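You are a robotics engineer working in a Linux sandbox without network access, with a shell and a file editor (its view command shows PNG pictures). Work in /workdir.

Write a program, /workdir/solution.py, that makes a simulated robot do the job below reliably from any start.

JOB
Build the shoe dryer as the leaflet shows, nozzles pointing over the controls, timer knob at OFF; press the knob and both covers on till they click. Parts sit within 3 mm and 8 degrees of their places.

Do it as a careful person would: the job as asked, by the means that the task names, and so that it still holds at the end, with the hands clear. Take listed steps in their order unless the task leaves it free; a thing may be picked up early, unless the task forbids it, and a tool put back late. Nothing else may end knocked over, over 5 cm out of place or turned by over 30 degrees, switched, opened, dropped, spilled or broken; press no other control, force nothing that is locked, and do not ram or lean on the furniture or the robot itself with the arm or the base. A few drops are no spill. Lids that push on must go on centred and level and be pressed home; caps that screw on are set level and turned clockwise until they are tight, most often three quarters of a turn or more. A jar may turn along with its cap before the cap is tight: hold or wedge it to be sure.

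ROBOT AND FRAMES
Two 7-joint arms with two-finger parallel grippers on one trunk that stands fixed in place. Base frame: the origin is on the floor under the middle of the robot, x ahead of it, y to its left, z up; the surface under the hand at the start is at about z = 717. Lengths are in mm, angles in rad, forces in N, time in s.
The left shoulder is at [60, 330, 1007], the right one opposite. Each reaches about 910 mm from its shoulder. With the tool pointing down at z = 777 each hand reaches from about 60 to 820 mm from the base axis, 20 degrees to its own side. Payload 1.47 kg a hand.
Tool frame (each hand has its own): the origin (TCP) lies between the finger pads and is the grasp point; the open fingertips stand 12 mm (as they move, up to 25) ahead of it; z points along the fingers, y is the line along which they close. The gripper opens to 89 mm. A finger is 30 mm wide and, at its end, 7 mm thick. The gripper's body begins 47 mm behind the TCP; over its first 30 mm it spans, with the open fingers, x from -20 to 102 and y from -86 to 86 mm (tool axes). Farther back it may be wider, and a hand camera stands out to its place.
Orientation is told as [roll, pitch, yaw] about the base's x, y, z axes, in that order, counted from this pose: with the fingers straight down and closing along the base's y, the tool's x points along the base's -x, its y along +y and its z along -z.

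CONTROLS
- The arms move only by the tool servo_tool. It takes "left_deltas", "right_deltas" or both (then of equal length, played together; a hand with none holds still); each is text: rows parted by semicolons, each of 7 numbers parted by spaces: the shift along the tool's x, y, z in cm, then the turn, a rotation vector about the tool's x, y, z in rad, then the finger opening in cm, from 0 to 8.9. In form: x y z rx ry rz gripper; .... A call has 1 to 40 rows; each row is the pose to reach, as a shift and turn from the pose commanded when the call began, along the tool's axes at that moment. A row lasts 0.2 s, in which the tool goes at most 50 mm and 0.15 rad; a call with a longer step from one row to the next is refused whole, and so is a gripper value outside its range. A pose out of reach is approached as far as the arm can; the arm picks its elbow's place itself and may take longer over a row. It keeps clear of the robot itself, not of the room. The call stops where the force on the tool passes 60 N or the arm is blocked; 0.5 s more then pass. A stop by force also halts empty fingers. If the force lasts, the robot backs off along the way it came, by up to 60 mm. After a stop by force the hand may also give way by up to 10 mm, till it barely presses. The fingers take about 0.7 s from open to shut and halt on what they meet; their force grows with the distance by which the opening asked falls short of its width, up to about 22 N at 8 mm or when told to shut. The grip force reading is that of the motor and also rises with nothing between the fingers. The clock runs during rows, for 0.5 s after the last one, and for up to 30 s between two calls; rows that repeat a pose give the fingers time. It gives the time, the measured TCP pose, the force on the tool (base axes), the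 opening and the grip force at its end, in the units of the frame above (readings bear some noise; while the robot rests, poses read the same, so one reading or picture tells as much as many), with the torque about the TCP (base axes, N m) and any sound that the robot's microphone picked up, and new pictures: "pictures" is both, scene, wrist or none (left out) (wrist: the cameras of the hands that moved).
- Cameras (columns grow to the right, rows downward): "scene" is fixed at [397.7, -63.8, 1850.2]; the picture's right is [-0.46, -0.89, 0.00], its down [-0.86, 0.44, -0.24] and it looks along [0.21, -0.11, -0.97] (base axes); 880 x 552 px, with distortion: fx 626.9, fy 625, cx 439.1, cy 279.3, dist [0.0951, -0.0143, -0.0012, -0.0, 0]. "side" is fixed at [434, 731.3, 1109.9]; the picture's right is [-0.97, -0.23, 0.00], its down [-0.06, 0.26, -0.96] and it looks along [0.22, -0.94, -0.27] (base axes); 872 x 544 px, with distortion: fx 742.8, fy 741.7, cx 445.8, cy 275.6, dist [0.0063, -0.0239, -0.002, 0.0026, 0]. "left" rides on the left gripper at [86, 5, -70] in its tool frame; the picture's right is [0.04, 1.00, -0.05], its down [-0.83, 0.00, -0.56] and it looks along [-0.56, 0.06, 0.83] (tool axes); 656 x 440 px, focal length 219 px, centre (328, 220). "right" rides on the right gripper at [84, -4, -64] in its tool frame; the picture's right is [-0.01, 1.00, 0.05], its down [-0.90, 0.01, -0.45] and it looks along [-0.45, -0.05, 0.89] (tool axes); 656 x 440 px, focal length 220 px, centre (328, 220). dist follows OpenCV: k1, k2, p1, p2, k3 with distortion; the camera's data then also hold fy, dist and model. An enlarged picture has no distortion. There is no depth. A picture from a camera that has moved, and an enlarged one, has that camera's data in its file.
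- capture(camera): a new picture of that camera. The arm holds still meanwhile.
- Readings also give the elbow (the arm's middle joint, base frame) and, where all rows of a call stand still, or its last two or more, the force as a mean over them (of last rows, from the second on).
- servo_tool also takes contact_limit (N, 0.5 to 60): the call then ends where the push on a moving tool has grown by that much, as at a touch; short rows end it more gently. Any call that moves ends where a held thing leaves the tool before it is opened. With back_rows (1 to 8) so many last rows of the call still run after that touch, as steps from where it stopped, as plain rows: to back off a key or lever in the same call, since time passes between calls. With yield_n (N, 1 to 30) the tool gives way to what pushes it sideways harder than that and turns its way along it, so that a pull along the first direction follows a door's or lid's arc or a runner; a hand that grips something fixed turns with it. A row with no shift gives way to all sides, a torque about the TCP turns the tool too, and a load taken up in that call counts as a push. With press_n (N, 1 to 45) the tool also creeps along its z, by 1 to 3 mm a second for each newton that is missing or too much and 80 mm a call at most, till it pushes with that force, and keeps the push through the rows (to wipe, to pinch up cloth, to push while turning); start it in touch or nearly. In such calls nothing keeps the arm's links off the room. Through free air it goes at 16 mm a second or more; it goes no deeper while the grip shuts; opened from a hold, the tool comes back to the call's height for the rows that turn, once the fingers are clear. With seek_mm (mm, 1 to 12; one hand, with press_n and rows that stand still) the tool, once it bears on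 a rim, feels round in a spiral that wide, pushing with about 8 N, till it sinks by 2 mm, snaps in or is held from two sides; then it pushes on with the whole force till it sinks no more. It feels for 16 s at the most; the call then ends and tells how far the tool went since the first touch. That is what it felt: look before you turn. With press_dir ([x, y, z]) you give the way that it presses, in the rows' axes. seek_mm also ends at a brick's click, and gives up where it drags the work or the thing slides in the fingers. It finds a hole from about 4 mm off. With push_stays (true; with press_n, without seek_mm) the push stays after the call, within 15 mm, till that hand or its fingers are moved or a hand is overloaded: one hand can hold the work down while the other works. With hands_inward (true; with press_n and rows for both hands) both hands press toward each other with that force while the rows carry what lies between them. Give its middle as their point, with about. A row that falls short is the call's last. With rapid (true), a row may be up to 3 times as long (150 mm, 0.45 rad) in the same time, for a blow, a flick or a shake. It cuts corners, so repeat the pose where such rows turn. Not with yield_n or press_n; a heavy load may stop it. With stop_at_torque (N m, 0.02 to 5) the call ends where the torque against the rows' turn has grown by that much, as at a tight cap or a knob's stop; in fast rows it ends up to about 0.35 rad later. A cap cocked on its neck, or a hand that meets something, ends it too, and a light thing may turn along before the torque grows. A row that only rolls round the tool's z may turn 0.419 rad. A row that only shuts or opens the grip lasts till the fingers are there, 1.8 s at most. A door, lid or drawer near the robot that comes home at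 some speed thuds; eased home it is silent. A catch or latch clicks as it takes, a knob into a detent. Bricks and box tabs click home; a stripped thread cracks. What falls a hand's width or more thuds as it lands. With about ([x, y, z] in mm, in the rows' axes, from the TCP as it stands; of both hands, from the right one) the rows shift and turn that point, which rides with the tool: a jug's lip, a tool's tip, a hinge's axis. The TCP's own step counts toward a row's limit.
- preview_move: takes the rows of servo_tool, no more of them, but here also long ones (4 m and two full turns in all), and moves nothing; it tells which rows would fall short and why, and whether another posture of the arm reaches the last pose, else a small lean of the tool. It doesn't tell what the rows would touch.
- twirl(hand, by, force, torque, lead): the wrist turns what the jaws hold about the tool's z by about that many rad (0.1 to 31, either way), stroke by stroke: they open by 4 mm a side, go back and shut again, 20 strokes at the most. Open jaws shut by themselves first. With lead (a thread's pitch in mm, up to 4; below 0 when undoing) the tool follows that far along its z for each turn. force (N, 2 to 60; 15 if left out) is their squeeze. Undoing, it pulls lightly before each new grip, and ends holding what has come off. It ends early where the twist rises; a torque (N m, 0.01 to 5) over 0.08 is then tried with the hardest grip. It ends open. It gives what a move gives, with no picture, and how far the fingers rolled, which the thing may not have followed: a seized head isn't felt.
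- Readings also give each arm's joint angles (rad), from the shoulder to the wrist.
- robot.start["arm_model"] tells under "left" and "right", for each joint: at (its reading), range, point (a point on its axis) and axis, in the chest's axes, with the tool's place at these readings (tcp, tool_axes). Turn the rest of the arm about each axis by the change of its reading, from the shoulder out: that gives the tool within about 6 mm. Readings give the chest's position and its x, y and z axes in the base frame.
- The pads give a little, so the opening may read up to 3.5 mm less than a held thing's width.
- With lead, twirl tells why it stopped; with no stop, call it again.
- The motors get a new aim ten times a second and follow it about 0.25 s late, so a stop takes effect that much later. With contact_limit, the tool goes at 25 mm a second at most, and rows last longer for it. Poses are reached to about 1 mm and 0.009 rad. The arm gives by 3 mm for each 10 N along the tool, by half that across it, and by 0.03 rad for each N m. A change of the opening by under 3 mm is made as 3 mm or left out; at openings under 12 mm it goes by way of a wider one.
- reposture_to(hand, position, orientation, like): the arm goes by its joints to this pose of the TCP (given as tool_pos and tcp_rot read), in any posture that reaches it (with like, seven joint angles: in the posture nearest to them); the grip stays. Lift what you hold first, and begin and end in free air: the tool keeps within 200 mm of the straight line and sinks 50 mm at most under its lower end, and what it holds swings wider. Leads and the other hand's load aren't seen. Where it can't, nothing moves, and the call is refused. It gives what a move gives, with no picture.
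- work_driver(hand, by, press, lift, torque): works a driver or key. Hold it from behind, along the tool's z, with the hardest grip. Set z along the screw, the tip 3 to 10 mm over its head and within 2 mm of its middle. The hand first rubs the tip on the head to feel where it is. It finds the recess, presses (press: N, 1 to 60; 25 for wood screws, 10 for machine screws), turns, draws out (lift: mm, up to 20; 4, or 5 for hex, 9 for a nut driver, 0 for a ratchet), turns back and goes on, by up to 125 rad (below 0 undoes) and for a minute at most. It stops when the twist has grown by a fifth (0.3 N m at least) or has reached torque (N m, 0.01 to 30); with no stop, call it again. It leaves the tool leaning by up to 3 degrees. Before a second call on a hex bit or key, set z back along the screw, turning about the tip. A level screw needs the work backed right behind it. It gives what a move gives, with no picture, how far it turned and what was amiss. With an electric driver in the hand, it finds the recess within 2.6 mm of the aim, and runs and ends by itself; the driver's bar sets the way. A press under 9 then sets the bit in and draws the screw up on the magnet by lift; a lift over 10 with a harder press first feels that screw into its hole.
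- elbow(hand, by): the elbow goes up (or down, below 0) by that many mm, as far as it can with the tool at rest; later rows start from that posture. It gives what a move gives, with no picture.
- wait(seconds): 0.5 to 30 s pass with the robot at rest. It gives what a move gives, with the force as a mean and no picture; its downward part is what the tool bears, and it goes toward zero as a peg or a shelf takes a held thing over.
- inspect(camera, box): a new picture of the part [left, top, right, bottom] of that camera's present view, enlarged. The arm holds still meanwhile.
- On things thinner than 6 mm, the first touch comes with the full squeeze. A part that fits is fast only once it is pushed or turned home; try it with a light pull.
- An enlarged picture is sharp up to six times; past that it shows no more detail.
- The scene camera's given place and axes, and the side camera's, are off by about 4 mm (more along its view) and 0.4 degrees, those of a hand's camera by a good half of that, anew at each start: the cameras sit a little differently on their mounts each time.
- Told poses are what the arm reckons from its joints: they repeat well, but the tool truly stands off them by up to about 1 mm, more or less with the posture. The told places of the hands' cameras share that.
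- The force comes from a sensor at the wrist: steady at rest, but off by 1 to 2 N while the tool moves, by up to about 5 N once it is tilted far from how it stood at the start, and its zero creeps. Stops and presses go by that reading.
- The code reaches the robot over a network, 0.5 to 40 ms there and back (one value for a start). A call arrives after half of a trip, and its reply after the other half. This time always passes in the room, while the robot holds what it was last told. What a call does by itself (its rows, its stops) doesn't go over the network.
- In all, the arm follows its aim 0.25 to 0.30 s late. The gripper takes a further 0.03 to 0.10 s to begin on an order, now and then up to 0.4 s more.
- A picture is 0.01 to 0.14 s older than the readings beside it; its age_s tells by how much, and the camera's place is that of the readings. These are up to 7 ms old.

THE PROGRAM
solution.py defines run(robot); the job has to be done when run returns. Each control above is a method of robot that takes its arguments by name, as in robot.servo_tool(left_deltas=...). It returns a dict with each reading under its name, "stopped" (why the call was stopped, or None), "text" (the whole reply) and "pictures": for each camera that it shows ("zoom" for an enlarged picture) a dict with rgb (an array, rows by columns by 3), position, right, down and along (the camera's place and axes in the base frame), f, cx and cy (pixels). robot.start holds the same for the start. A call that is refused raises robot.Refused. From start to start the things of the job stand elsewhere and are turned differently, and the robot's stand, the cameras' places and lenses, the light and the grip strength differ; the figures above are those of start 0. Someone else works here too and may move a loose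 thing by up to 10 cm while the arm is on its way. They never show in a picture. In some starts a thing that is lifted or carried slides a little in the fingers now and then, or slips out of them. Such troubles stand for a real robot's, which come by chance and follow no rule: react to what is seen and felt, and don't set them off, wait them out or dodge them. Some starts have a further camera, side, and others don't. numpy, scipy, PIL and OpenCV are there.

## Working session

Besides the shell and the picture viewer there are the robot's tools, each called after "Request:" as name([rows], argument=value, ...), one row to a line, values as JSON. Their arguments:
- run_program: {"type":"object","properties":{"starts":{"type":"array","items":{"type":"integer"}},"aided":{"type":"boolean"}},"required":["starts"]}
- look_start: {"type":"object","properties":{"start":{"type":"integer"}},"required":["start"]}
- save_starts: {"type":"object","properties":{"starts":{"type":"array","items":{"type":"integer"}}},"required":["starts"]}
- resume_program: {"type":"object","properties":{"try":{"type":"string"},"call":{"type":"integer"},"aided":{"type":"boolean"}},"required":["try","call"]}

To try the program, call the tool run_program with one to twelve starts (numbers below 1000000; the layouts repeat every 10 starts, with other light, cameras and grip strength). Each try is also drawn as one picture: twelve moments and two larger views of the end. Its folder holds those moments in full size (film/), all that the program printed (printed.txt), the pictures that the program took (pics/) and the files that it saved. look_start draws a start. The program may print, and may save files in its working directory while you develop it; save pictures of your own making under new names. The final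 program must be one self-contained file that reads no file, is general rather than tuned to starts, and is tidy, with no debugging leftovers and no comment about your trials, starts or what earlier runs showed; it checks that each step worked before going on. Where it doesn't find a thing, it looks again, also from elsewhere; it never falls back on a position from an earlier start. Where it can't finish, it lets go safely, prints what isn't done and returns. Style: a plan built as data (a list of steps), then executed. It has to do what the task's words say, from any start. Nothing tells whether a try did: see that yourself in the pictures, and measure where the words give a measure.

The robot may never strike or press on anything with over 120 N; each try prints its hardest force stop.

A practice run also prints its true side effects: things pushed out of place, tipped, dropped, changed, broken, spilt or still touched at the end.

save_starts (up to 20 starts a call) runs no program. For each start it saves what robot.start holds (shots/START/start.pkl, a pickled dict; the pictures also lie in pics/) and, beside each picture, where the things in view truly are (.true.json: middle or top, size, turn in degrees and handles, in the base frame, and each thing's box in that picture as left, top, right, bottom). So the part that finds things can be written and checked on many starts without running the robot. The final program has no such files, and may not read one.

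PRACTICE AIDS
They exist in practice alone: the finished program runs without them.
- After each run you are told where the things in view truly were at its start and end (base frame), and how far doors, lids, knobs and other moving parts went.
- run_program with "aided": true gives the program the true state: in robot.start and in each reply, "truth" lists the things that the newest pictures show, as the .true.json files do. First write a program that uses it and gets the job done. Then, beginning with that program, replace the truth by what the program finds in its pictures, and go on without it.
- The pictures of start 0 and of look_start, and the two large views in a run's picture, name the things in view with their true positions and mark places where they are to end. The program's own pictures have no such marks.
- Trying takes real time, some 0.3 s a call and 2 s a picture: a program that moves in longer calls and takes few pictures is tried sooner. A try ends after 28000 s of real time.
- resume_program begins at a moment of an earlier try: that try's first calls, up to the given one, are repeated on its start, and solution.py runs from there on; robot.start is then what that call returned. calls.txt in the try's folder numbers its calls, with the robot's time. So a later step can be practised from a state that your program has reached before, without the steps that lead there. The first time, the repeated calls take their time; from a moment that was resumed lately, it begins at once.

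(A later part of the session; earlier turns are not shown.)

```bash
cd /workdir && ls && wc -l src/*.py && cat src/e_arm.py
```

```text
__pycache__
bak
build.sh
dev
exp
pics
runs
shots
solution.py
src
start0
v
   139 src/a_geom.py
   147 src/b_shape.py
   196 src/c_kit.py
   160 src/d_edges.py
   258 src/e_arm.py
   230 src/f_scene.py
   217 src/g_search.py
   216 src/h_room.py
    37 src/i_steps.py
   322 src/j_plan.py
   263 src/k_eyes.py
   219 src/l_work.py
   100 src/z_dev.py
  2504 total


# ======================================================================================
# The hand and the arm
# ======================================================================================

PAD_HALF_WIDTH, PAD_LENGTH = 15.0, 38.0
WIDE_OPEN = 88.0
ROW_SHIFT, ROW_TURN, MOST_ROWS = 36.0, 0.13, 40
GIVE = np.array([[0.53, 0, 0.3], [0, 0.6, 0], [0.3, 0, 0.88]])    # of the outstretched arm, in mm per N; x is outward


def fingertips(opening):
    """How far the fingertips stand ahead of the TCP; they swing on links 55 mm long."""
    return np.sqrt(55.0 ** 2 - (np.asarray(opening) / 2 - 9.0) ** 2) - 30.0


def finger_balls(opening):
    """Rows of x, y, z, radius that fill the fingers and their links, in the tool frame."""
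    half, tip = opening / 2, fingertips(opening)
    balls = [(x, half + 3.3, tip - back, 3.3) for x in np.linspace(-12.3, 12.3, 6) for back in (3.2, 8, 14, 21, 28, 35)]
    balls += [(x, half + 8, tip - back, 5) for x in (-3.5, 3.5) for back in (13, 20, 27, 34)]
    balls += [(x, half + 9.5, tip - 44, 8.5) for x in (-9, 0, 9)]
    balls += [(x, half / 2 + 14, tip - 57, 9) for x in (-8, 8)]
    balls += [(0, half + 22, tip - 58, 11), (0, 44 + 0.37 * opening, -37 - 0.3 * opening, 11)]
    return np.vstack([balls, np.array(balls) * [1, -1, 1, 1]])


PALM_BALLS = np.array([(x, y, -59, 14) for x in (-9, 9) for y in (-38, -19, 0, 19, 38)]
                      + [(0, y, -80, 27) for y in (-26, 0, 26)] + [(0, y, -110, 32) for y in (-20, 20)]
                      + [(-33, 0, z, 26) for z in (-92, -106)]
                      + [(0, 0, -145, 42), (0, 0, -180, 44), (0, 0, -215, 50), (0, 0, -255, 54)], float)


def hand_screen(opening):
    """The hand as its own camera sees it."""
    half, tip = opening / 2, fingertips(opening)
    solids = [box((-22, -51, -150), (22, 51, -46))]
    for side in (1, -1):
        for x, inner, outer, back, front in [(16.3, -0.3, 7.3, 40, -0.8), (9, 6, 14, 39, 7), (18, 0, 19, 52, 36),
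                                             (12, 10, 43, 76, 44), (17, -10, 18, 76, 48)]:
            solids.append(box((-x, side * (half + inner), tip - back), (x, side * (half + outer), tip - front)))
    return Shape(solids, spacing=0)


def lean_and_yaw(R):
    lean = swing(-Z, R[:, 2])
    return lean, heading((rot(-lean) @ R @ TOOL_DOWN)[:, 0])


def between(A, B, shares, extra_yaw=0.0):
    """Tool poses on the straight way from A to B; lean and yaw change evenly."""
    (lean_a, yaw_a), (lean_b, yaw_b) = lean_and_yaw(A[:3, :3]), lean_and_yaw(B[:3, :3])
    t = np.asarray(shares, float)[:, None]
    poses = np.tile(np.eye(4), (len(t), 1, 1))
    poses[:, :3, 3] = A[:3, 3] + t * (B[:3, 3] - A[:3, 3])
    yaws = yaw_a + t * (wrap(yaw_b - yaw_a) + extra_yaw)
    poses[:, :3, :3] = rot(lean_a + t * (lean_b - lean_a)) @ rot(yaws * Z) @ TOOL_DOWN
    return poses


def stroke(A, B, shift=ROW_SHIFT, turn=ROW_TURN, extra_yaw=0.0):
    """Poses from A (left out) to B in steps no longer than these, shorter at both ends."""
    probe = between(A, B, np.linspace(0, 1, 9), extra_yaw)
    distance, angle = 8 * np.max([gap(p, q) for p, q in zip(probe, probe[1:])], 0)
    count = int(np.ceil(max(distance / shift, angle / turn, 1e-6)))
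    steps = np.r_[0.5, np.ones(count - 1), 0.5]
    return between(A, B, np.cumsum(steps) / count, extra_yaw)


class Arm:
    """One arm: what it can reach, the room it takes, and the calls that move it."""

    def __init__(self, robot, side):
        self.robot, self.side = robot, side
        model = robot.start["arm_model"][side]
        points, axes = np.array(model["point"]), unit(model["axis"])
        tool_z = np.array(model["tool_axes"])[2]
        self.shoulder = points[1] + robot.start["chest position"]
        self.upper_arm, self.forearm = length(points[3] - points[1]), length(points[5] - points[3])
        self.forearm_kink = np.arccos(abs(axes[4] @ unit(points[5] - points[3])))
        self.tool_length = (model["tcp"] - points[5]) @ tool_z
        self.wrist_offset = length(np.cross(model["tcp"] - points[5], tool_z))
        self.swivel_sense, self.roll_sense = np.sign(axes[0] @ Z), np.sign(axes[6] @ Z)
        self.clicked, self.load, self.load_pose = False, None, None
        self.note(robot.start)
        self.aim, self.asked_opening = self.pose, WIDE_OPEN
        self.lens = View(robot.start["pictures"][side])
        self.mount = inv(self.pose) @ self.lens.told
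        self.correction, self.palette = np.eye(4), None
        camera = apply(self.mount, [0, 0, -13])
        bracket = [(*(camera + t * ([28, 0, -125] - camera)), 11) for t in (0.35, 0.55, 0.75)]
        self.palm = np.vstack([PALM_BALLS, [(*camera, 25)], bracket])
        outward = np.sign(self.shoulder[1])
        self.home = pose(self.shoulder + [240, 0, 10], rot(Z * (np.pi - 1.2 * outward)) @ TOOL_DOWN)

    def note(self, reply):
        side = self.side
        turn = Rotation.from_euler("xyz", reply[f"{side}_tcp_rot"]).as_matrix()
        self.pose = pose(reply[f"{side}_tool_pos"], turn @ TOOL_DOWN)
        self.opening = reply[f"{side}_opening"]
        self.force = np.array(reply[f"{side}_wrist_force"])
        self.joints = np.array(reply[f"{side}_joint angles"])
        self.elbow, self.time = np.array(reply[f"{side}_elbow"]), reply["time"]  #DEV
        self.clicked |= bool(re.search("heard:.*(snap|click)", reply["text"]))
        if self.load:
            self.load.pose = self.pose @ self.load_pose

    def hold(self, thing):
        """From now on the thing rides with the tool."""
        self.load, self.load_pose = thing, inv(self.pose) @ thing.pose

    # ---- reach

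    def posture(self, poses):
        """The elbow-up posture for each tool pose."""
        x, z, tcp = poses[:, :3, 0], poses[:, :3, 2], poses[:, :3, 3]
        flange = tcp - self.tool_length * z
        outward = unit((flange - self.shoulder) * [1, 1, 0])
        forearm = unit(outward - 0.3 * Z)
        full = self.upper_arm + self.forearm
        for _ in range(4):
            offset = unit(forearm - z * np.sum(forearm * z, 1, keepdims=True))
            wrist = flange - self.wrist_offset * offset
            line = wrist - self.shoulder
            span = np.clip(length(line), 100, full - 1)
            rise = np.arctan2(line[:, 2], length(line[:, :2]))
            slope = rise - np.arccos((span ** 2 + self.forearm ** 2 - self.upper_arm ** 2) / (2 * span * self.forearm))
            outward = unit(line * [1, 1, 0])
            forearm = outward * np.cos(slope - self.forearm_kink)[:, None] + Z * np.sin(slope - self.forearm_kink)[:, None]
        elbow = wrist - self.forearm * (outward * np.cos(slope)[:, None] + Z * np.sin(slope)[:, None])
        hinge = np.cross(offset, z)
        return {"wrist": wrist, "elbow": elbow, "hinge": hinge, "slack": full - length(line),
                "bend": np.arccos(np.clip(np.sum(forearm * z, 1), -1, 1)),
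                "twist": np.arccos(np.clip(np.sum(hinge * np.cross(Z, outward), 1), -1, 1)),
                "roll": np.arctan2(np.sum(x * hinge, 1), np.sum(x * offset, 1))}

    def strain(self, poses, leeway=0.0):
        """How awkward each pose is for the arm: 0 if easy, infinite if out of reach."""
        p = self.posture(poses)
        roll = np.abs(p["roll"])
        able = ((p["slack"] > 10 - 6 * leeway) & (p["slack"] < 420) & (p["bend"] > 0.3 - 0.2 * leeway)
                & (p["bend"] < 2.3) & (p["twist"] < 1.7 + 0.3 * leeway) & (roll < 2.5 + 0.2 * leeway))
        cost = (np.clip((45 - p["slack"]) / 35, 0, 1) ** 2 + np.clip((roll - 1.8) / 0.9, 0, 1) ** 2
                + np.clip((0.6 - p["bend"]) / 0.3, 0, 1) ** 2 + 0.3 * np.clip(p["twist"] - 0.7, 0, 1))
        return np.where(able, cost, np.inf)

    def balls(self, poses, openings):
        """Centres (pose by ball) and radii of balls that fill the hand, the forearm and the elbow."""
        sizes, which = np.unique(np.broadcast_to(openings, len(poses)), return_inverse=True)
        own = np.array([np.vstack([finger_balls(size), self.palm]) for size in sizes])[which]
        hand = np.einsum("nij,nbj->nbi", poses[:, :3, :3], own[..., :3]) + poses[:, None, :3, 3]
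        p = self.posture(poses)
        arm = [p["wrist"] + t * (p["elbow"] - p["wrist"]) + aside * p["hinge"]
               for t, aside in [(0, -35), (0, 35), (0.2, -35), (0.2, 35), (0.4, 0), (0.6, 0), (0.8, 0), (1, 0)]]
        return np.hstack([hand, np.stack(arm, 1)]), np.r_[own[0, :, 3], 52, 52, 52, 52, 60, 65, 75, 125]

    # ---- moving

    def follow(self, poses, opening=None, **options):
        """Runs the tool through these poses. Gives the reason if the call was stopped."""
        if opening is not None:
            self.asked_opening = float(np.clip(opening, 0, WIDE_OPEN))
        for first in range(0, len(poses), MOST_ROWS):
            batch = poses[first:first + MOST_ROWS]
            steps = inv(self.aim) @ np.array(batch)
            rows = np.column_stack([steps[:, :3, 3] / 10, rotvec(steps[:, :3, :3]), [self.asked_opening / 10] * len(steps)])
            text = "; ".join(" ".join(f"{value:.4f}" for value in row) for row in rows)
            reply = self.robot.servo_tool(**{f"{self.side}_deltas": text}, **options)
            self.note(reply)
            log_move(self, batch, options, reply)  #DEV
            distance, angle = gap(batch[-1], self.pose)
            outward = rot(Z * heading(self.pose[:3, 3] - self.shoulder))
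            given = outward @ GIVE @ outward.T @ self.force
            if "press_n" in options:
                self.aim = shifted(self.pose, -given)
            else:
                self.aim = self.pose if reply["stopped"] or distance > 3 + length(given) or angle > 0.05 else batch[-1]
            if self.load and ("left the tool" in str(reply["stopped"]) or self.opening < self.asked_opening + 1.5):
                self.load.pose, self.load = None, None
                raise Trouble("the part slipped out of the fingers")
            if reply["stopped"] or ((distance > 10 or angle > 0.08) and "press_n" not in options):
                return reply["stopped"] or "the tool fell short"
        return None

    def glide(self, target, step=ROW_SHIFT, opening=None, **options):
        return self.follow(stroke(self.aim, target, step), opening, **options)

    def settle_at(self, target):
        """Goes to a pose close by and takes up the error that is left at the foot of the load."""
        for _ in range(3):
            aim = target @ inv(self.pose) @ self.aim
            self.follow([*stroke(self.aim, aim, 15, 0.06), aim])
            if length((self.pose - target)[:2] @ self.load_pose[:, 3]) < 0.6:
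                break

    def push_down(self, force, poses=None, slant=0.0, **options):
        """An arm that is aimed straight down also shoves outward as it gives; a slant inward makes up for that."""
        way = (unit(slant * unit((self.shoulder - self.aim[:3, 3]) * [1, 1, 0]) - Z) @ self.aim[:3, :3]).tolist()
        return self.follow([self.aim] * 4 if poses is None else poses, press_n=force, press_dir=way, **options)

    def set_opening(self, opening):
        self.follow([self.aim], opening)

    def go_home_first(self):
        """From the pose of the start to the resting pose, unwinding the wrist on the way."""
        azimuth = heading(self.pose[:3, 3] - self.shoulder)
        unwound = pose((self.home + self.pose)[:3, 3] / 2, rot(Z * (np.pi + azimuth)) @ TOOL_DOWN)
        short_way = wrap(lean_and_yaw(unwound[:3, :3])[1] - lean_and_yaw(self.pose[:3, :3])[1])
        laps = np.round((-self.roll_sense * self.joints[6] - short_way) / (2 * np.pi))
        self.cruise([*stroke(self.aim, unwound, extra_yaw=2 * np.pi * laps), *stroke(unwound, self.home)], 30)

    def cruise(self, poses, opening=None):
        """Follows a way through free air in short stages, so that the elbow never swings far out."""
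        for stage in np.array_split(poses, len(poses) // 5 + 1):
            self.straighten()
            if stop := self.follow(stage, opening):
                return stop
        return self.straighten()

    def straighten(self):
        """Brings the elbow back into the upright plane through the wrist, where the third joint reads zero."""
        if abs(self.joints[2]) < 0.18:
            return
        before = self.joints, self.pose, self.elbow_drift  #DEV
        like = self.joints.copy()
        like[0], like[2] = self.swivel_sense * heading(self.posture(self.pose[None])["wrist"][0] - self.shoulder), 0
        angles = Rotation.from_matrix(self.aim[:3, :3] @ TOOL_DOWN).as_euler("xyz")
        with contextlib.suppress(self.robot.Refused):
            self.note(self.robot.reposture_to(hand=self.side, position=self.aim[:3, 3].tolist(), orientation=angles.tolist(),
                                              like=(like + 0.3 * (like - self.joints)).tolist()))
        log('reposture', self.side, before[0][2], self.joints[2], before[2], self.elbow_drift, gap(before[1], self.pose)[0], np.abs(self.joints - before[0]).max(), 't=%.1f' % self.time)  #DEV

    @property  #DEV
    def elbow_drift(self): return length(self.posture(self.pose[None])["elbow"][0] - self.elbow)  #DEV
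  #DEV
    # ---- seeing

    def photo(self, points=None, margin=8.0):
        """A picture of the hand's camera, enlarged on these points if any."""
        self.lens.told = self.pose @ self.mount
        self.lens.correct(self.correction)
        picture = take_picture(self.robot, self.side, self.lens, points, margin)
        return Photo(picture, self.correction, [(hand_screen(self.opening), self.pose)], palette=self.palette)


def take_picture(robot, camera, lens, points=None, margin=0.0):
    if points is None:
        return robot.capture(camera=camera)["pictures"][camera]
    pixels = lens.project(points)
    border = margin * lens.f / max(lens.local(points)[:, 2].mean(), 30)
    low = np.clip(pixels.min(0) - border, 0, lens.size)
    high = np.clip(pixels.max(0) + border, 0, lens.size)
    if (high - low).min() < 8 or ((high - low) / lens.size).max() > 0.85:
        return take_picture(robot, camera, lens)
    half = np.maximum(high - low, lens.size / 6) / 2
    middle = np.clip((low + high) / 2, half, lens.size - half)
    return robot.inspect(camera=camera, box=[int(v) for v in np.r_[middle - half, middle + half]])["pictures"]["zoom"]
```

```bash
cd /workdir && cat src/h_room.py && cat exp/x3.py && cat build.sh
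```

```text
# ======================================================================================
# What stands where, and the ways between
# ======================================================================================

class Bench:
    """What is known of the work place."""

    def __init__(self, arms, board):
        self.arms, self.board = arms, board
        self.things, self.base = [], None
        self.screens = []                       # (shape, pose) of what hides parts but is none
        self.clutter = np.zeros((0, 3))         # points on things that are no part of the job
        self.open_ends = np.zeros(2, bool)      # whether the room was seen to go on beyond each end of the board
        self.phantoms = []                      # (kind, place) where a closer look showed nothing
        (long, wide), ahead = board.half, board.pose
        self.unexplored = [Slab(ahead @ pose(place), np.array(half)) for *place, half in [
            (0, 0, 170, (long + 300, wide + 60)), (0, wide + 230, 300, (long + 300, 200)),
            (long + 170, 0, 320, (150, wide + 20)), (-long - 170, 0, 320, (150, wide + 20))]]

    @property
    def table(self):
        return self.board.z - BOARD_THICKNESS

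    @property
    def deck(self):
        return Slab(self.base.pose, BASE_SIZE * self.base.kind.scale / 2)

    def laid(self, shape, T, eye):
        """From a rest on the board's plane to the true one on the same line of sight.

        That may be on the base, on the table, or tipped over the board's edge.
        """
        middle, corners = apply(T, shape.middle), apply(T, shape.corners)
        if self.deck.beyond(middle).max() < 0:
            T = shifted(T, Z * (self.deck.z - self.board.z))
        elif (beyond := self.board.beyond(middle)).max() > 0:
            outward = self.board.pose[:3, beyond.argmax()]
            outward = outward * np.sign(outward @ (middle - self.board.pose[:3, 3]))
            edge = np.r_[middle[:2], self.board.z] - beyond.max() * outward
            foot = (corners[corners[:, 2] < self.board.z + 1] - edge) @ outward
            tipped = turned(T, np.cross(Z, outward) * BOARD_THICKNESS / max(foot.max(), 15), edge)
            T = tipped if foot.min() < -1 else shifted(T, -Z * BOARD_THICKNESS)
        now = apply(T, shape.middle)
        return shifted(T, eye + (middle - eye) * (now - eye)[2] / (middle - eye)[2] - now)

    def above_floor(self, points):
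        """How far points are from the table, the board and the base's body."""
        free = np.minimum(points[..., 2] - self.table, self.board.distance(points))
        if self.base:
            scale = self.base.kind.scale
            in_well = scale * WELL_WIDTH / 2 - length(apply(inv(self.base.pose), points)[..., :2] - np.multiply(WELL, scale))
            free = np.minimum(free, np.maximum(self.deck.distance(points), in_well))
        return free

    def known(self, but=()):
        return [thing for thing in self.things if thing.pose is not None and thing not in but]

    def bodies(self, but=()):
        return [thing.body for thing in self.known(but)]

    def loose(self):
        return [thing for thing in self.things if thing.kind.grips and not thing.fitted]

    def move_base(self, T):
        """The base has been pushed; what stands on it has gone along."""
        change, deck = T @ inv(self.base.pose), self.deck
        for thing in self.known():
            if thing.fitted or deck.beyond(thing.middle).max() < 0:
                thing.pose = change @ thing.pose

    def has_room_for(self, kind, T):
        middle = apply(T, kind.shape.middle)
        if any(kind is other and length(middle - place) < 12 for other, place in self.phantoms):
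            return False
        if not kind.grips and (self.board.beyond(middle).max() > -10 or any(
                length((thing.middle - middle)[:2]) < 18 for thing in self.known() if thing.kind.name != "nozzle")):
            return False
        return all(overlap((kind.shape, T), body) < 0.25 for body in self.bodies())

    def note_leaflet(self, points):
        """The largest upright sheet among these points hides what its pictures would be taken for."""
        along = apply(inv(self.board.pose), points)[:, 0]
        self.open_ends = np.array([np.sum(sign * along > self.board.half[0] + 600) > 300 for sign in (-1, 1)])
        clusters = clusters_of(self.raised(points))
        if clusters and np.ptp((sheet := sheet_among(max(clusters, key=len)))[:, 2]) > 150:
            self.screens = [(Shape([hull(sheet)], spacing=0), np.eye(4))]

    def raised(self, points):
        height, beyond = points[:, 2] - self.table, self.board.beyond(points).max(1)
        points = points[(height > np.where(beyond > 15, 16, 40)) & (height < 500) & (beyond < 400)]
        return points[thin_out(points, 4.0)]

    def note_clutter(self, points):
        """What stands up from the table and is no known thing has to be kept clear of, down to the table."""
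        points = self.raised(points)
        known = cKDTree(np.vstack([apply(T, shape.cloud) for shape, T in self.bodies()]))
        skins = []
        for cluster in clusters_of(points[known.query(points)[0] > 16], reach=20, least=40):
            solid = Shape([hull(np.vstack([cluster, cluster * [1, 1, 0] + Z * self.table]))], spacing=0)
            skins.append(solid.scatter(10.0)[0])
            log('clutter', len(cluster), apply(inv(self.board.pose), cluster).min(0).round(), apply(inv(self.board.pose), cluster).max(0).round())  #DEV
        self.clutter, self.unexplored = np.vstack([np.zeros((0, 3)), *skins]), []


class Room:
    """What one arm has to keep clear of."""

    def __init__(self, bench, arm, but=()):
        self.bench, self.arm = bench, arm
        points = np.vstack([np.zeros((0, 3))] + [apply(T, shape.cloud) for shape, T in bench.bodies(but)])
        other = next(a for a in bench.arms if a is not arm)
        centres, radii = other.balls(other.home[None], 30)
        clouds = [(points[bench.above_floor(points) > 1], 0), (bench.clutter, 12), (centres[0, radii > 10], 55)]
        self.trees = [(cKDTree(cloud, balanced_tree=False), margin) for cloud, margin in clouds if len(cloud)]
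        self.along = bench.board.pose[:3, 0]
        centres, radii = arm.balls(arm.home[None], 30)
        free = [(centres[0] @ self.along, radii + 30), (bench.board.corners() @ self.along, 150)]
        free += [(thing.middle @ self.along, 85) for thing in bench.known()]
        self.walls = np.array([min(np.min(at - room) for at, room in free), max(np.max(at + room) for at, room in free)])
        self.walls += bench.open_ends * [-200, 200]

    def clearance(self, centres, radii, enough=14.0):
        """The free space round each ball, up to enough; the floor is left out."""
        radii = np.broadcast_to(radii, centres.shape[:-1])
        along = centres @ self.along
        free = np.min([along - self.walls[0], self.walls[1] - along,
                       *(slab.distance(centres) for slab in self.bench.unexplored)], 0)
        for tree, margin in self.trees:
            near = length(np.clip(centres, tree.mins, tree.maxes) - centres) < radii + margin + enough
            for group in (near & (radii <= 15), near & (radii > 15)):
                if group.any():
                    found = tree.query(centres[group], distance_upper_bound=radii[group].max() + margin + enough)[0]
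                    free[group] = np.minimum(free[group], found - margin)
        return np.minimum(free - radii, enough)

    def freedom(self, poses, opening, load=None):
        """The least free space round the hand at each pose. The load is points in the tool frame."""
        centres, radii = self.arm.balls(poses, opening)
        if load is not None:
            carried = np.einsum("nij,pj->npi", poses[:, :3, :3], load) + poses[:, None, :3, 3]
            centres, radii = np.hstack([centres, carried]), np.r_[radii, np.ones(len(load))]
        return np.minimum(self.clearance(centres, radii), self.bench.above_floor(centres) - radii).min(1)

    def route(self, start, goal, opening, load=None):
        """Tool poses along a low, clear way; None if there is none."""
        ends = np.array([start[:3, 3], goal[:3, 3]])
        inward = unit((self.arm.shoulder - ends) * [1, 1, 0])
        spare = np.maximum(length((ends - self.arm.shoulder)[:, :2]) - 560, 0)
        at_ends = np.minimum(self.freedom(np.array([start, goal]), opening, load), 3) - 4
        detours = sorted(itertools.product((0, 25, 50, 80, 115, 155, 200, 260), (0, 35, 80, 140, 220)),
                         key=lambda detour: detour[0] + 0.7 * detour[1])
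        tight = None
        for rise, pull in detours:
            stops = [start, *(shifted(end, way * min(pull, most) + Z * max(0, ends[:, 2].min() + rise - end[2, 3]))
                              for end, way, most in zip((start, goal), inward, spare)), goal]
            for laps in (0, 1, -1):
                legs = [leg for leg in zip(stops, stops[1:], (0, 2 * np.pi * laps, 0))
                        if leg[0] is stops[1] or gap(*leg[:2])[0] > 0.01]
                poses = np.vstack([stroke(A, B, 14, 0.1, extra) for A, B, extra in legs])
                if np.isinf(self.arm.strain(poses, leeway=1.0)[2:]).any():
                    continue
                needed = np.min(at_ends + 0.25 * length(poses[:, None, :3, 3] - ends), 1)
                for part in (slice(1, None, 4), slice(None)):
                    free = self.freedom(poses[part], opening, load)
                    margin = free[free < needed[part]].min(initial=np.inf)
                    if margin < (12 if tight else 4):
                        break
                else:
                    tight = [T for A, B, extra in legs for T in stroke(A, B, extra_yaw=extra)]
                    if margin >= 12:
                        return tight
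                break
        return tight

    def viewpoints(self, target, distances, sight, opening, bonus):
        """Free tool poses from which the hand's camera sees the target, the best first.

        The sight is the line of sight in the tool frame; the bonus rates lines of sight and rotations.
        """
        arm = self.arm
        azimuth = heading(target - arm.shoulder)
        leans = [np.zeros(3)] + [-angle * rot(Z * (azimuth + aside))[:, 1]
                                 for angle in (0.3, 0.6, 0.85) for aside in (-1.6, -0.8, 0, 0.8, 1.6)]
        turns = np.array([rot(lean) @ rot(Z * yaw) @ TOOL_DOWN for lean in leans for yaw in np.arange(12) * np.pi / 6])
        away = np.repeat(distances, len(turns))
        poses = np.tile(np.eye(4), (len(away), 1, 1))
        poses[:, :3, :3] = turns = np.tile(turns, (len(distances), 1, 1))
        sights = turns @ sight
        poses[:, :3, 3] = target - away[:, None] * sights - turns @ arm.mount[:3, 3]
        cost = arm.strain(poses) + away / 150 + 0.3 * np.abs(arm.posture(poses)["roll"]) - bonus(sights, turns)
        bodies = [(shape, inv(T)) for shape, T in self.bench.bodies() if length(apply(T, shape.middle) - target) > 20]
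        for k in np.argsort(cost)[:np.isfinite(cost).sum()]:
            eye, near = target - away[k] * sights[k], target - 15 * sights[k]
            if self.freedom(poses[k:k + 1], opening)[0] >= 13 and not any(
                    shape.hides(apply(back, eye), apply(back, [near]))[0] for shape, back in bodies):
                yield poses[k]


def travel(bench, arm, goal, opening=None):
    """Takes the tool to the goal by a clear way, with the other arm at rest."""
    if goal is not arm.home:
        rest(bench, [other for other in bench.arms if other is not arm])
    cloud = arm.load and arm.load.kind.shape.cloud
    load = apply(arm.load_pose, cloud[thin_out(cloud, 6.0)]) if arm.load else None
    way = Room(bench, arm, (arm.load,)).route(arm.aim, goal, arm.opening if opening is None else opening, load)
    if stop := arm.cruise(way, opening) if way else "there is no clear way":
        raise Trouble(f"the {arm.side} hand did not get there: {stop}")


def rest(bench, arms):
    for arm in arms:
        if gap(arm.pose, arm.home)[0] > 15:
            travel(bench, arm, arm.home, 30)
            arm.fold_straight()

def execute(worker, steps):
    b = worker.bench; eyes = worker.eyes
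    checkpoint(worker, 0)
    def side(t): return t.kind.name == 'nozzle' and t.pose is not None and abs(t.pose[2, 0]) > 0.9
    th = next(t for t in b.loose() if side(t)); kind = th.kind; handy = kind.rests[1][:3, :3]
    old = Worker.let_go; n = [0]
    def shot(arm, pts):
        n[0] += 1
        cv2.imwrite('tip%02d.jpg' % n[0], arm.photo(pts, 40).rgb[..., ::-1])
        log('SHOT', n[0], vs_truth(arm, kind, th.pose))
    def let_go(self, arm, opening):
        pts = th.corners; self.eyes.handled.append(pts)
        shot(arm, pts); arm.load = None
        arm.set_opening(max(opening, arm.opening + 4)); shot(arm, pts)
        arm.glide(arm.aim @ pose(-Z * 15), 5); shot(arm, pts)
        arm.glide(arm.aim @ pose(-Z * 30), 5); shot(arm, pts)
    for k, short in [(6, 0), (5, 0), (5, 5), (4, 10), (5, 0), (4, 10)]:
        try:
            if not side(th):
                Worker.let_go = old
                spots = [Spot(s.pose, cost=s.cost, short=3) for axis in (Y, -Y) for a in (0.9, 1.0) for s in spots_on_board(b, kind, [shifted(kind.grounded(rot(axis * a) @ handy), Z * 3)], (th,))]
                worker.put(worker.take(best_move(b, [th], spots))); eyes.review()
            Worker.let_go = let_go
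            spots = [Spot(s.pose, cost=s.cost, short=short) for axis in (Y, -Y) for s in spots_on_board(b, kind, [shifted(kind.grounded(rot(axis * 0.0875 * k) @ handy), Z * short)], (th,))]
            for _ in range(3):
                m = best_move(b, [th], spots)
                log('EXP', 5 * k, short, bool(m))
                if not m: break
                m = worker.take(m); worker.put(m); eyes.review()
                if m.target in spots: break
            log('RESULT', th.pose is not None and show(th.pose))
        except Trouble as t:
            log('TROUBLE', t); worker.free_hands(); eyes.review()
#!/bin/bash
# build.sh dev [extra files...] | final
cd /workdir
if [ "$1" = final ]; then
  cat $(ls src/[a-y]_*.py) | grep -v '#DEV$' > solution.py
else
  shift
  cat $(ls src/[a-y]_*.py) src/z_dev.py "$@" > solution.py
fi
python3 -m py_compile solution.py && wc -l solution.py
```

```bash
cd /workdir && cat src/i_steps.py src/j_plan.py
```

```text
# ======================================================================================
# The leaflet's steps
# ======================================================================================

@dataclass(eq=False)
class Step:
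    picture: int            # the leaflet's number; steps of one picture may be done in any order
    part: str
    place: tuple            # of the part's foot, in the base's frame
    depth: float            # how far it goes into or over what takes it
    clicks: bool = False
    thing: Thing = None     # the part that sits there

    @property
    def done(self):
        return self.thing is not None and self.thing.fitted

    def seat(self, base):
        return base.pose @ pose(np.multiply(self.place, base.kind.scale))


def leaflet_steps():
    tubes = list(zip(["long tube", "long tube", "short tube", "short tube"], SPIGOTS))
    lowest_first = [tubes[k] for k in (2, 3, 1, 0)]
    return [
        Step(2, "cedar block", (*POCKET, -POCKET_DEPTH), POCKET_DEPTH),
        Step(2, "fan wheel", (*WELL, -WELL_DEPTH), WELL_DEPTH),
        Step(3, "air filter", (*WELL, -FILTER_PLUG), FILTER_PLUG),
        Step(4, "timer knob", (*SHAFT, 0), 10, clicks=True),
        Step(4, "cedar cover", (*POCKET, 0), 13, clicks=True),
        Step(4, "intake cover", (*WELL, 0), 12, clicks=True),
        *(Step(5, "drip cup", (*at, 0), SPIGOT_HEIGHT) for at in (SPIGOTS[k] for k in (2, 1, 3, 0))),
        *(Step(6, name, (*at, CUP_FLOOR), SPIGOT_HEIGHT - CUP_FLOOR) for name, at in lowest_first),
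        *(Step(7, "nozzle", (*at, CUP_FLOOR + TUBE_LENGTH[name] - NOZZLE_PLUG), NOZZLE_PLUG) for name, at in lowest_first),
    ]


# ======================================================================================
# Choosing grasps, and places at which to take a part anew
# ======================================================================================

STAND_OFF = 45.0        # the straight way to a grasp
MOST_LEAN = 1.1
MOVE_COST = 2.5


@dataclass(eq=False)
class Spot:
    """A pose of a part that is reached, and left, straight up and down."""
    pose: np.ndarray
    depth: float = 0.0      # how far the part is in or over something else there
    cost: float = 0.0
    host: Thing = None      # what takes the part there
    step: Step = None       # the leaflet's step that puts it there
    short: float = 0.0      # how far above its seat the part is let go

    @property
    def rise(self):
        return max(self.depth + 12, 25)

    @property
    def end(self):
        return shifted(self.pose, -Z * self.short)


@dataclass
class Move:
    thing: Thing
    arm: Arm
    grasp: np.ndarray       # the tool's pose in the part's frame
    width: float
    source: Spot
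    target: Spot
    openings: tuple         # for taking and for letting go
    cost: float             # of all moves still to come
    goals: list


def grasps_on(kind, grip):
    """For every pitch, the few best places of the pads on these faces: (tool pose, cost)."""
    width, side = kind.scale * grip.width, X + Y - grip.axis
    face = kind.scale * np.array([u * side + v * Z for u in np.unique(np.linspace(*grip.across, 13))
                                  for v in np.unique(np.linspace(*grip.height, 13))])
    aside, bite = np.array(list(itertools.product(range(-14, 15, 2), (5, 6, 7, 8, 9, 10, 12, 14, 17, 21, 26)))).T
    cloud, reach = kind.shape.cloud, fingertips(width)
    wider = np.abs(cloud @ grip.axis) > width / 2 + 0.5
    for pitch in np.radians(np.arange(0, 360, 10)):
        ahead = np.sin(pitch) * side - np.cos(pitch) * Z
        across = np.cross(grip.axis, ahead)
        tips = np.outer(face.mean(0) @ across + aside, across) + np.outer((face @ ahead).min() + bite, ahead)

        def under_pads(points, inset):
            beside, behind = (tips @ across)[:, None] - points @ across, (tips @ ahead)[:, None] - points @ ahead
            return (np.abs(beside) < PAD_HALF_WIDTH - 2 * inset) & (behind > inset) & (behind < PAD_LENGTH - 4 * inset)

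        extent = np.array([length(np.ptp(face[held], axis=0)) if held.any() else 0 for held in under_pads(face, 1.5)])
        able = (extent > 4) & ~under_pads(cloud[wider], -1).any(1) & (tips @ ahead - (cloud @ ahead).min() < reach + 38)
        costs = 0.5 * (7 / np.maximum(extent, 1)) ** 2 + (3 / bite) ** 2 + (aside / 25) ** 2
        corners = tips[:, None] + np.outer([-PAD_HALF_WIDTH, PAD_HALF_WIDTH], across)
        choices = [able & (bite <= 10)] + [able & (apply(rest, corners)[..., 2].min(1) > least)
                                           for rest in kind.rests if -rest[2, :3] @ ahead > np.cos(MOST_LEAN)
                                           for least in (1.9, 4.6, 7, POCKET_DEPTH + 2, 18)]
        for k in {np.where(choice, costs, np.inf).argmin() for choice in choices if choice.any()}:
            yield pose(tips[k] - reach * ahead, np.column_stack([across, grip.axis, ahead])), costs[k]


@functools.cache
def grasps_of(kind, skewed):
    """All grasps of a kind: (the tool's pose in its frame, width, cost, skew)."""
    found = []
    for grip in kind.grips:
        width = kind.scale * grip.width
        for T, cost in grasps_on(kind, grip):
            if kind.is_round:
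                found += [(spin(angle) @ T, width, cost, 0) for angle in np.arange(24) * np.pi / 12]
            else:
                for skew in (0, -0.2, 0.2, -0.4, 0.4) if skewed else (0,):
                    aslant = T @ turned(np.eye(4), X * skew, [0, -np.sign(skew) * width / 2, fingertips(width)])
                    found += [(aslant @ spin(flip), width, cost + 8 * abs(skew), skew) for flip in (0, np.pi)]
    return found


class Planner:
    """Finds the cheapest chain of moves that takes a thing to one of the goals, by way of stations."""

    def __init__(self, bench, thing, goals, stations=(), skewed=False, without=()):
        self.bench, self.thing = bench, thing
        self.rooms = [Room(bench, arm, (thing, *without)) for arm in bench.arms]
        self.spots, self.goals = [Spot(thing.pose, 18), *stations, *goals], len(goals)
        held = [(inv(thing.pose) @ arm.pose, arm.opening, 0, 0) for arm in bench.arms if arm.load is thing]
        self.grasps, self.widths, self.grasp_costs, self.skews = map(np.array, zip(*held, *grasps_of(thing.kind, skewed)))
        every = np.ones(len(self.grasps), bool)
        wanted = [every if stations else np.isfinite(self.rough_costs(arm, self.spots[0], every)) for arm in bench.arms]
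        self.costs = np.array([[self.rough_costs(arm, spot, which) for spot in self.spots]
                               for arm, which in zip(bench.arms, wanted)])
        self.openings = np.zeros(self.costs.shape)
        turns = thing.pose[:3, :3] @ self.grasps[:, :3, :3]
        for hand, arm in enumerate(bench.arms):
            for T, cost, within in [(arm.pose, -0.5, 0.12)] + [(T, 2.0, 0.5) for T in thing.failed_grasps]:
                if length(T[:3, 3] - thing.middle) < 150:
                    self.costs[hand, 0] += cost * (length(rotvec(turns @ T[:3, :3].T)) < within)
            if held:
                self.costs[hand, 0] = np.inf
            if arm.load is thing:
                self.costs[hand, 0, 0], self.openings[hand, 0, 0] = 0, arm.opening

    def rough_costs(self, arm, spot, wanted):
        """What each grasp costs at this spot, as far as reach and the floor tell."""
        lean = np.arccos(np.clip(-self.grasps[:, :3, 2] @ spot.pose[2, :3], -1, 1))
        flanges = apply(spot.pose, self.grasps[:, :3, 3] - arm.tool_length * self.grasps[:, :3, 2])
        numbers = np.flatnonzero(wanted & (lean < MOST_LEAN) & ((self.skews == 0) | (spot.step is None))
                                 & (length(flanges - arm.shoulder) < arm.upper_arm + arm.forearm + arm.wrist_offset))
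        poses, costs = spot.pose @ self.grasps[numbers], np.full(len(lean), np.inf)
        tips = poses[:, :3, 3] + fingertips(self.widths[numbers])[:, None] * poses[:, :3, 2]
        able = np.all([self.bench.above_floor(tips + side * PAD_HALF_WIDTH * poses[:, :3, 0]) > 1.2 for side in (1, -1)], 0)
        poses, numbers = poses[able], numbers[able]
        strain = np.maximum(arm.strain(poses), arm.strain(shifted(poses, Z * spot.rise), 0.5))
        costs[numbers] = strain + 0.8 * lean[numbers] ** 2 + 0.4
        return costs

    def check(self, hand, place, numbers):
        """Puts in the true costs of these grasps, by the room that the hand has, and the best openings."""
        room, spot = self.rooms[hand], self.spots[place]
        poses, widths = spot.pose @ self.grasps[numbers], self.widths[numbers]

        def risk(offsets, openings):
            way = np.vstack([shifted(poses, offset) for offset in offsets])
            centres, radii = room.arm.balls(way, np.tile(openings, len(offsets)))
            things, floor = (free.reshape(len(offsets), len(poses), -1).min(0)
                             for free in (room.clearance(centres, radii), self.bench.above_floor(centres) - radii))
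            tip = radii < 6
            shares = np.array([1.0 / np.maximum(floor[:, tip].min(1), 0.01), 1.0 / np.maximum(things[:, tip].min(1), 0.01),
                               3.0 / np.maximum(np.minimum(things, floor)[:, ~tip].min(1), 0.01)])
            return np.where(shares.max(0) > 1, np.inf, [0.6, 4, 3] @ shares ** 2)

        closed = risk([Z * spot.rise * share for share in (0, 0.5, 1)], widths)
        extras = [(16, 0), (10, 0.2), (6, 0.9)] if place < len(self.spots) - self.goals else [(9, 0), (5, 0.3)]
        sizes = np.array([widths + extra + 25 * np.abs(self.skews[numbers]) for extra, _ in extras])
        opened = np.array([cost + risk([-back * poses[:, :3, 2] for back in (0, 20, STAND_OFF)], size)
                           for size, (_, cost) in zip(sizes, extras)])
        self.costs[hand, place, numbers] += np.maximum(closed, opened.min(0)) - 0.4
        self.openings[hand, place, numbers] = sizes[opened.argmin(0), np.arange(len(poses))]

    def is_covered(self):
        """Whether something lies on the thing or hangs over it."""
        shape, T = self.thing.body
        upper = apply(T, shape.skin[shape.skin_normals @ T[2, :3] > 0.5])
        way = np.vstack([upper + Z * up for up in np.arange(4, self.spots[0].rise, 4)])
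        return np.sum(self.rooms[0].trees[0][0].query(way, distance_upper_bound=2)[0] < 2) > 8

    def first_move(self, most=4):
        if self.is_covered():
            return None
        spot_costs, first_goal = np.array([spot.cost for spot in self.spots]), len(self.spots) - self.goals
        for attempt in range(120):
            costs = self.costs + (self.openings == 0) * 0.01 * attempt
            reached, layers = np.r_[0, np.full(len(self.spots) - 1, np.inf)], []
            for _ in range(most if first_goal > 1 else 1):
                taken = costs[:, :first_goal] + reached[:first_goal, None] + self.grasp_costs + MOVE_COST
                put = costs + taken.min(1)[:, None] + spot_costs[:, None]
                reached = put.min((0, 2))
                layers.append((taken, put, reached))
            totals = np.array([layer[2][first_goal:] for layer in layers])
            if np.isinf(totals.min()):
                return None
            count, goal = np.unravel_index(totals.argmin(), totals.shape)
            source, unchecked = first_goal + goal, False
            for taken, put, _ in layers[count::-1]:
                target = source
                hand, number = np.unravel_index(put[:, target].argmin(), put[:, target].shape)
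                source = taken[hand, :, number].argmin()
                for place in (source, target):
                    if self.openings[hand, place, number] == 0:
                        worth = self.costs[hand, source] + self.costs[hand, target] + self.grasp_costs
                        open_ones = np.flatnonzero(np.isfinite(worth) & (self.openings[hand, place] == 0))
                        self.check(hand, place, np.union1d(open_ones[np.argsort(worth[open_ones])[:10 + attempt]], [number]))
                        unchecked = True
            if not unchecked:
                return Move(self.thing, self.bench.arms[hand], self.grasps[number], self.widths[number],
                            self.spots[0], self.spots[target], tuple(self.openings[hand, [0, target], number]),
                            totals.min(), self.spots[first_goal:])
        return None


def goals_for(step, steps, base, kind):
    """The spots at which a part is right for this step. A fan may be let go once it is on its spindle."""
    below = [other.thing for other in steps if other.picture < step.picture and other.place[:2] == step.place[:2]]
    host = below[-1] if kind.name == "nozzle" else base
    alike = [spin(angle) for angle in np.arange(kind.turns) * 2 * np.pi / kind.turns]
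    if kind.name in TUBE_LENGTH:
        alike += [turned(T, X * np.pi, kind.shape.middle) for T in alike]
    shorts = (6, 9, 12, 15) if kind.name == "fan wheel" else (0,)
    return [Spot(shifted(step.seat(base) @ T, Z * short), step.depth * kind.scale - short, 0.15 * short, host, step, short)
            for T in alike for short in shorts]


def spots_on_board(bench, kind, rests, but=()):
    """These rests, turned all ways, at roomy places for the left arm, for the right one and for both."""
    board = bench.board
    grid = apply(board.pose, list(itertools.product(*(np.arange(45 - half, half - 44, 15) for half in board.half), [0])))
    others = [apply(T, shape.cloud) for shape, T in bench.bodies(but)]
    room = cKDTree(np.vstack(others + [bench.clutter])[:, :2]).query(grid[:, :2])[0]
    reaches = np.array([length((grid - arm.shoulder)[:, :2]) for arm in bench.arms])
    worth = np.minimum(room, 75) + 0.3 * np.minimum(-board.beyond(grid).max(1), 80)
    places = {np.argmax(worth - 0.4 * np.maximum(reach - 600, 0) - 0.02 * length(grid - board.pose[:3, 3]))
              for reach in (*reaches, reaches.max(0))}
    spans = [length(apply(rest, kind.shape.corners)[:, :2]).max() for rest in rests]
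    return [Spot(pose(grid[k]) @ spin(yaw) @ rest, cost=(25 / (room[k] - span + 10)) ** 2)
            for k in places for rest, span in zip(rests, spans) if room[k] > span + 4
            for yaw in heading(board.pose[:, 0]) + np.arange(8) * np.pi / 4]


def stations_for(bench, thing, at_need=False, away_from=None):
    """Spots at which the thing stays put: on the board, and for a nozzle also in the free holders.

    At need it may also be let go a little above the board.
    """
    kind, upright = thing.kind, thing.pose[2, 2] > 0.8
    if kind.name == "nozzle":
        rests = kind.rests[1:len(kind.usual)]
    else:
        rests = [rest for rest in kind.rests[:1 if upright else None] if not kind.is_round or abs(rest[2, 2]) > 0.99]
    stations = spots_on_board(bench, kind, rests, () if away_from else (thing,))
    stations += [Spot(shifted(spot.pose, Z * 12), cost=spot.cost + 3, short=12) for spot in stations if at_need]
    if kind.name == "nozzle":
        parts = cKDTree(np.vstack([apply(other.pose, other.kind.shape.cloud)
                                   for other in bench.known((thing,)) if other.kind.name != "holder"]))
        spots = [Spot(holder.pose @ spin(yaw), HOLDER_HEIGHT, 0.3, holder)
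                 for holder in bench.known() if holder.kind.name == "holder" for yaw in (0, np.pi)]
        stations += [spot for spot in spots if parts.query(apply(spot.pose, kind.shape.cloud))[0].min() > 4]
    return [spot for spot in stations if not away_from or length(spot.pose[:3, 3] - away_from.middle) > 130]


def tipping_spots(bench, thing):
    """Spots from which a thing that lies on an awkward side tips over onto a handy one, once let go."""
    kind, spots = thing.kind, []
    handy = kind.rests[1 if kind.name == "nozzle" else 0][:3, :3]
    if handy[2] @ thing.pose[2, :3] > 0.7:
        return spots
    for axis in (X, Y, -X, -Y):
        tilts = [kind.grounded(rot(axis * 0.175 * k) @ handy) for k in range(8)]
        falls_back = np.cumprod(np.diff([apply(T, kind.shape.weight_at)[2] for T in tilts]) > 0)
        for k, short in itertools.product((2, 3, 4, 5, 6), (0, 5)):
            for spot in spots_on_board(bench, kind, [shifted(tilts[k], Z * short)], (thing,)) if falls_back[k] else ():
                spots.append(Spot(spot.pose, cost=spot.cost + 0.3 * k + 0.15 * short, short=short))
    return spots


def best_move(bench, things, goals, without=()):
    """The first move of the cheapest chain for any of the things; stations and skewed grasps only at need."""
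    moves = []
    for fair, with_stations, skewed in [(0, False, False), (7, True, False), (np.inf, True, True)]:
        if goals and all(move.cost > fair for move in moves):
            planners = (Planner(bench, thing, goals, stations_for(bench, thing, skewed) if with_stations else (),
                                skewed, without) for thing in things if not (skewed and thing.kind.is_round))
            moves += filter(None, (planner.first_move() for planner in planners))
    return min(moves, key=lambda move: move.cost, default=None)


def clearing_move(bench, thing, goals, depth=2):
    """A move that takes away what keeps the hands from the thing."""
    neighbours = sorted((other for other in bench.known((thing,)) if other in bench.loose()),
                        key=lambda other: length((other.middle - thing.middle)[:2]))[:5]
    if not depth or not best_move(bench, [thing], goals, neighbours):
        return None
    for other in neighbours[::-1]:
        fewer = [blocker for blocker in neighbours if blocker is not other]
        if fewer and best_move(bench, [thing], goals, fewer):
            neighbours = fewer
    for blocker in neighbours:
        places = stations_for(bench, blocker, True, thing)
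        if move := best_move(bench, [blocker], places) or clearing_move(bench, blocker, places, depth - 1):
            return move
    return None


@dataclass
class Touch:
    """The shut fingertips set on top of a thing."""
    thing: Thing
    arm: Arm
    pose: np.ndarray


def touch_on(bench, thing):
    """The easiest way to lay an edge of the fingertips level on the middle of the thing's top."""
    cloud = apply(thing.pose, thing.kind.shape.skin)
    top = cloud[cloud[:, 2] > cloud[:, 2].max() - 2].mean(0)
    if thing.kind.name != "nozzle":
        top[:2] = thing.middle[:2]
    tips, found = oblong(2 * PAD_HALF_WIDTH, 14, fingertips(0)), []
    for axis, lean, yaw in itertools.product((X, Y), 0.15 * np.arange(-6, 7), np.arange(24) * np.pi / 12):
        R = rot(Z * yaw) @ TOOL_DOWN @ rot(axis * lean)
        corners = tips @ R.T
        found.append((pose(top - corners[corners[:, 2] < corners[:, 2].min() + 0.1].mean(0), R), abs(lean)))
    poses, leans = map(np.array, zip(*found))
    costs = np.array([arm.strain(poses) + arm.strain(shifted(poses, Z * 20), 0.5) + 3 * leans + length(arm.shoulder - top) / 40
                      + 0.3 * length(rotvec(poses[:, :3, :3] @ arm.pose[:3, :3].T)) for arm in bench.arms])
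    rooms = [Room(bench, arm, (thing,)) for arm in bench.arms]
    for hand, k in zip(*np.unravel_index(np.argsort(costs, None)[:np.isfinite(costs).sum()], costs.shape)):
        if rooms[hand].freedom(np.array([shifted(poses[k], Z * up) for up in (8, 25)]), 0).min() > 6:
            return Touch(thing, bench.arms[hand], poses[k])
    return None


def actions_for(bench, things, goals):
    """What can be done to get one of the things to one of the goals, the most direct first; None where nothing can.

    A touch stands for drawing a thing nearer that lies too far off to be grasped.
    """
    yield best_move(bench, things, goals)
    for thing in things:
        yield best_move(bench, [thing], tipping_spots(bench, thing))
    for thing in things:
        yield clearing_move(bench, thing, goals) or clearing_move(bench, thing, tipping_spots(bench, thing))
    for thing in things:
        yield touch_on(bench, thing)
```

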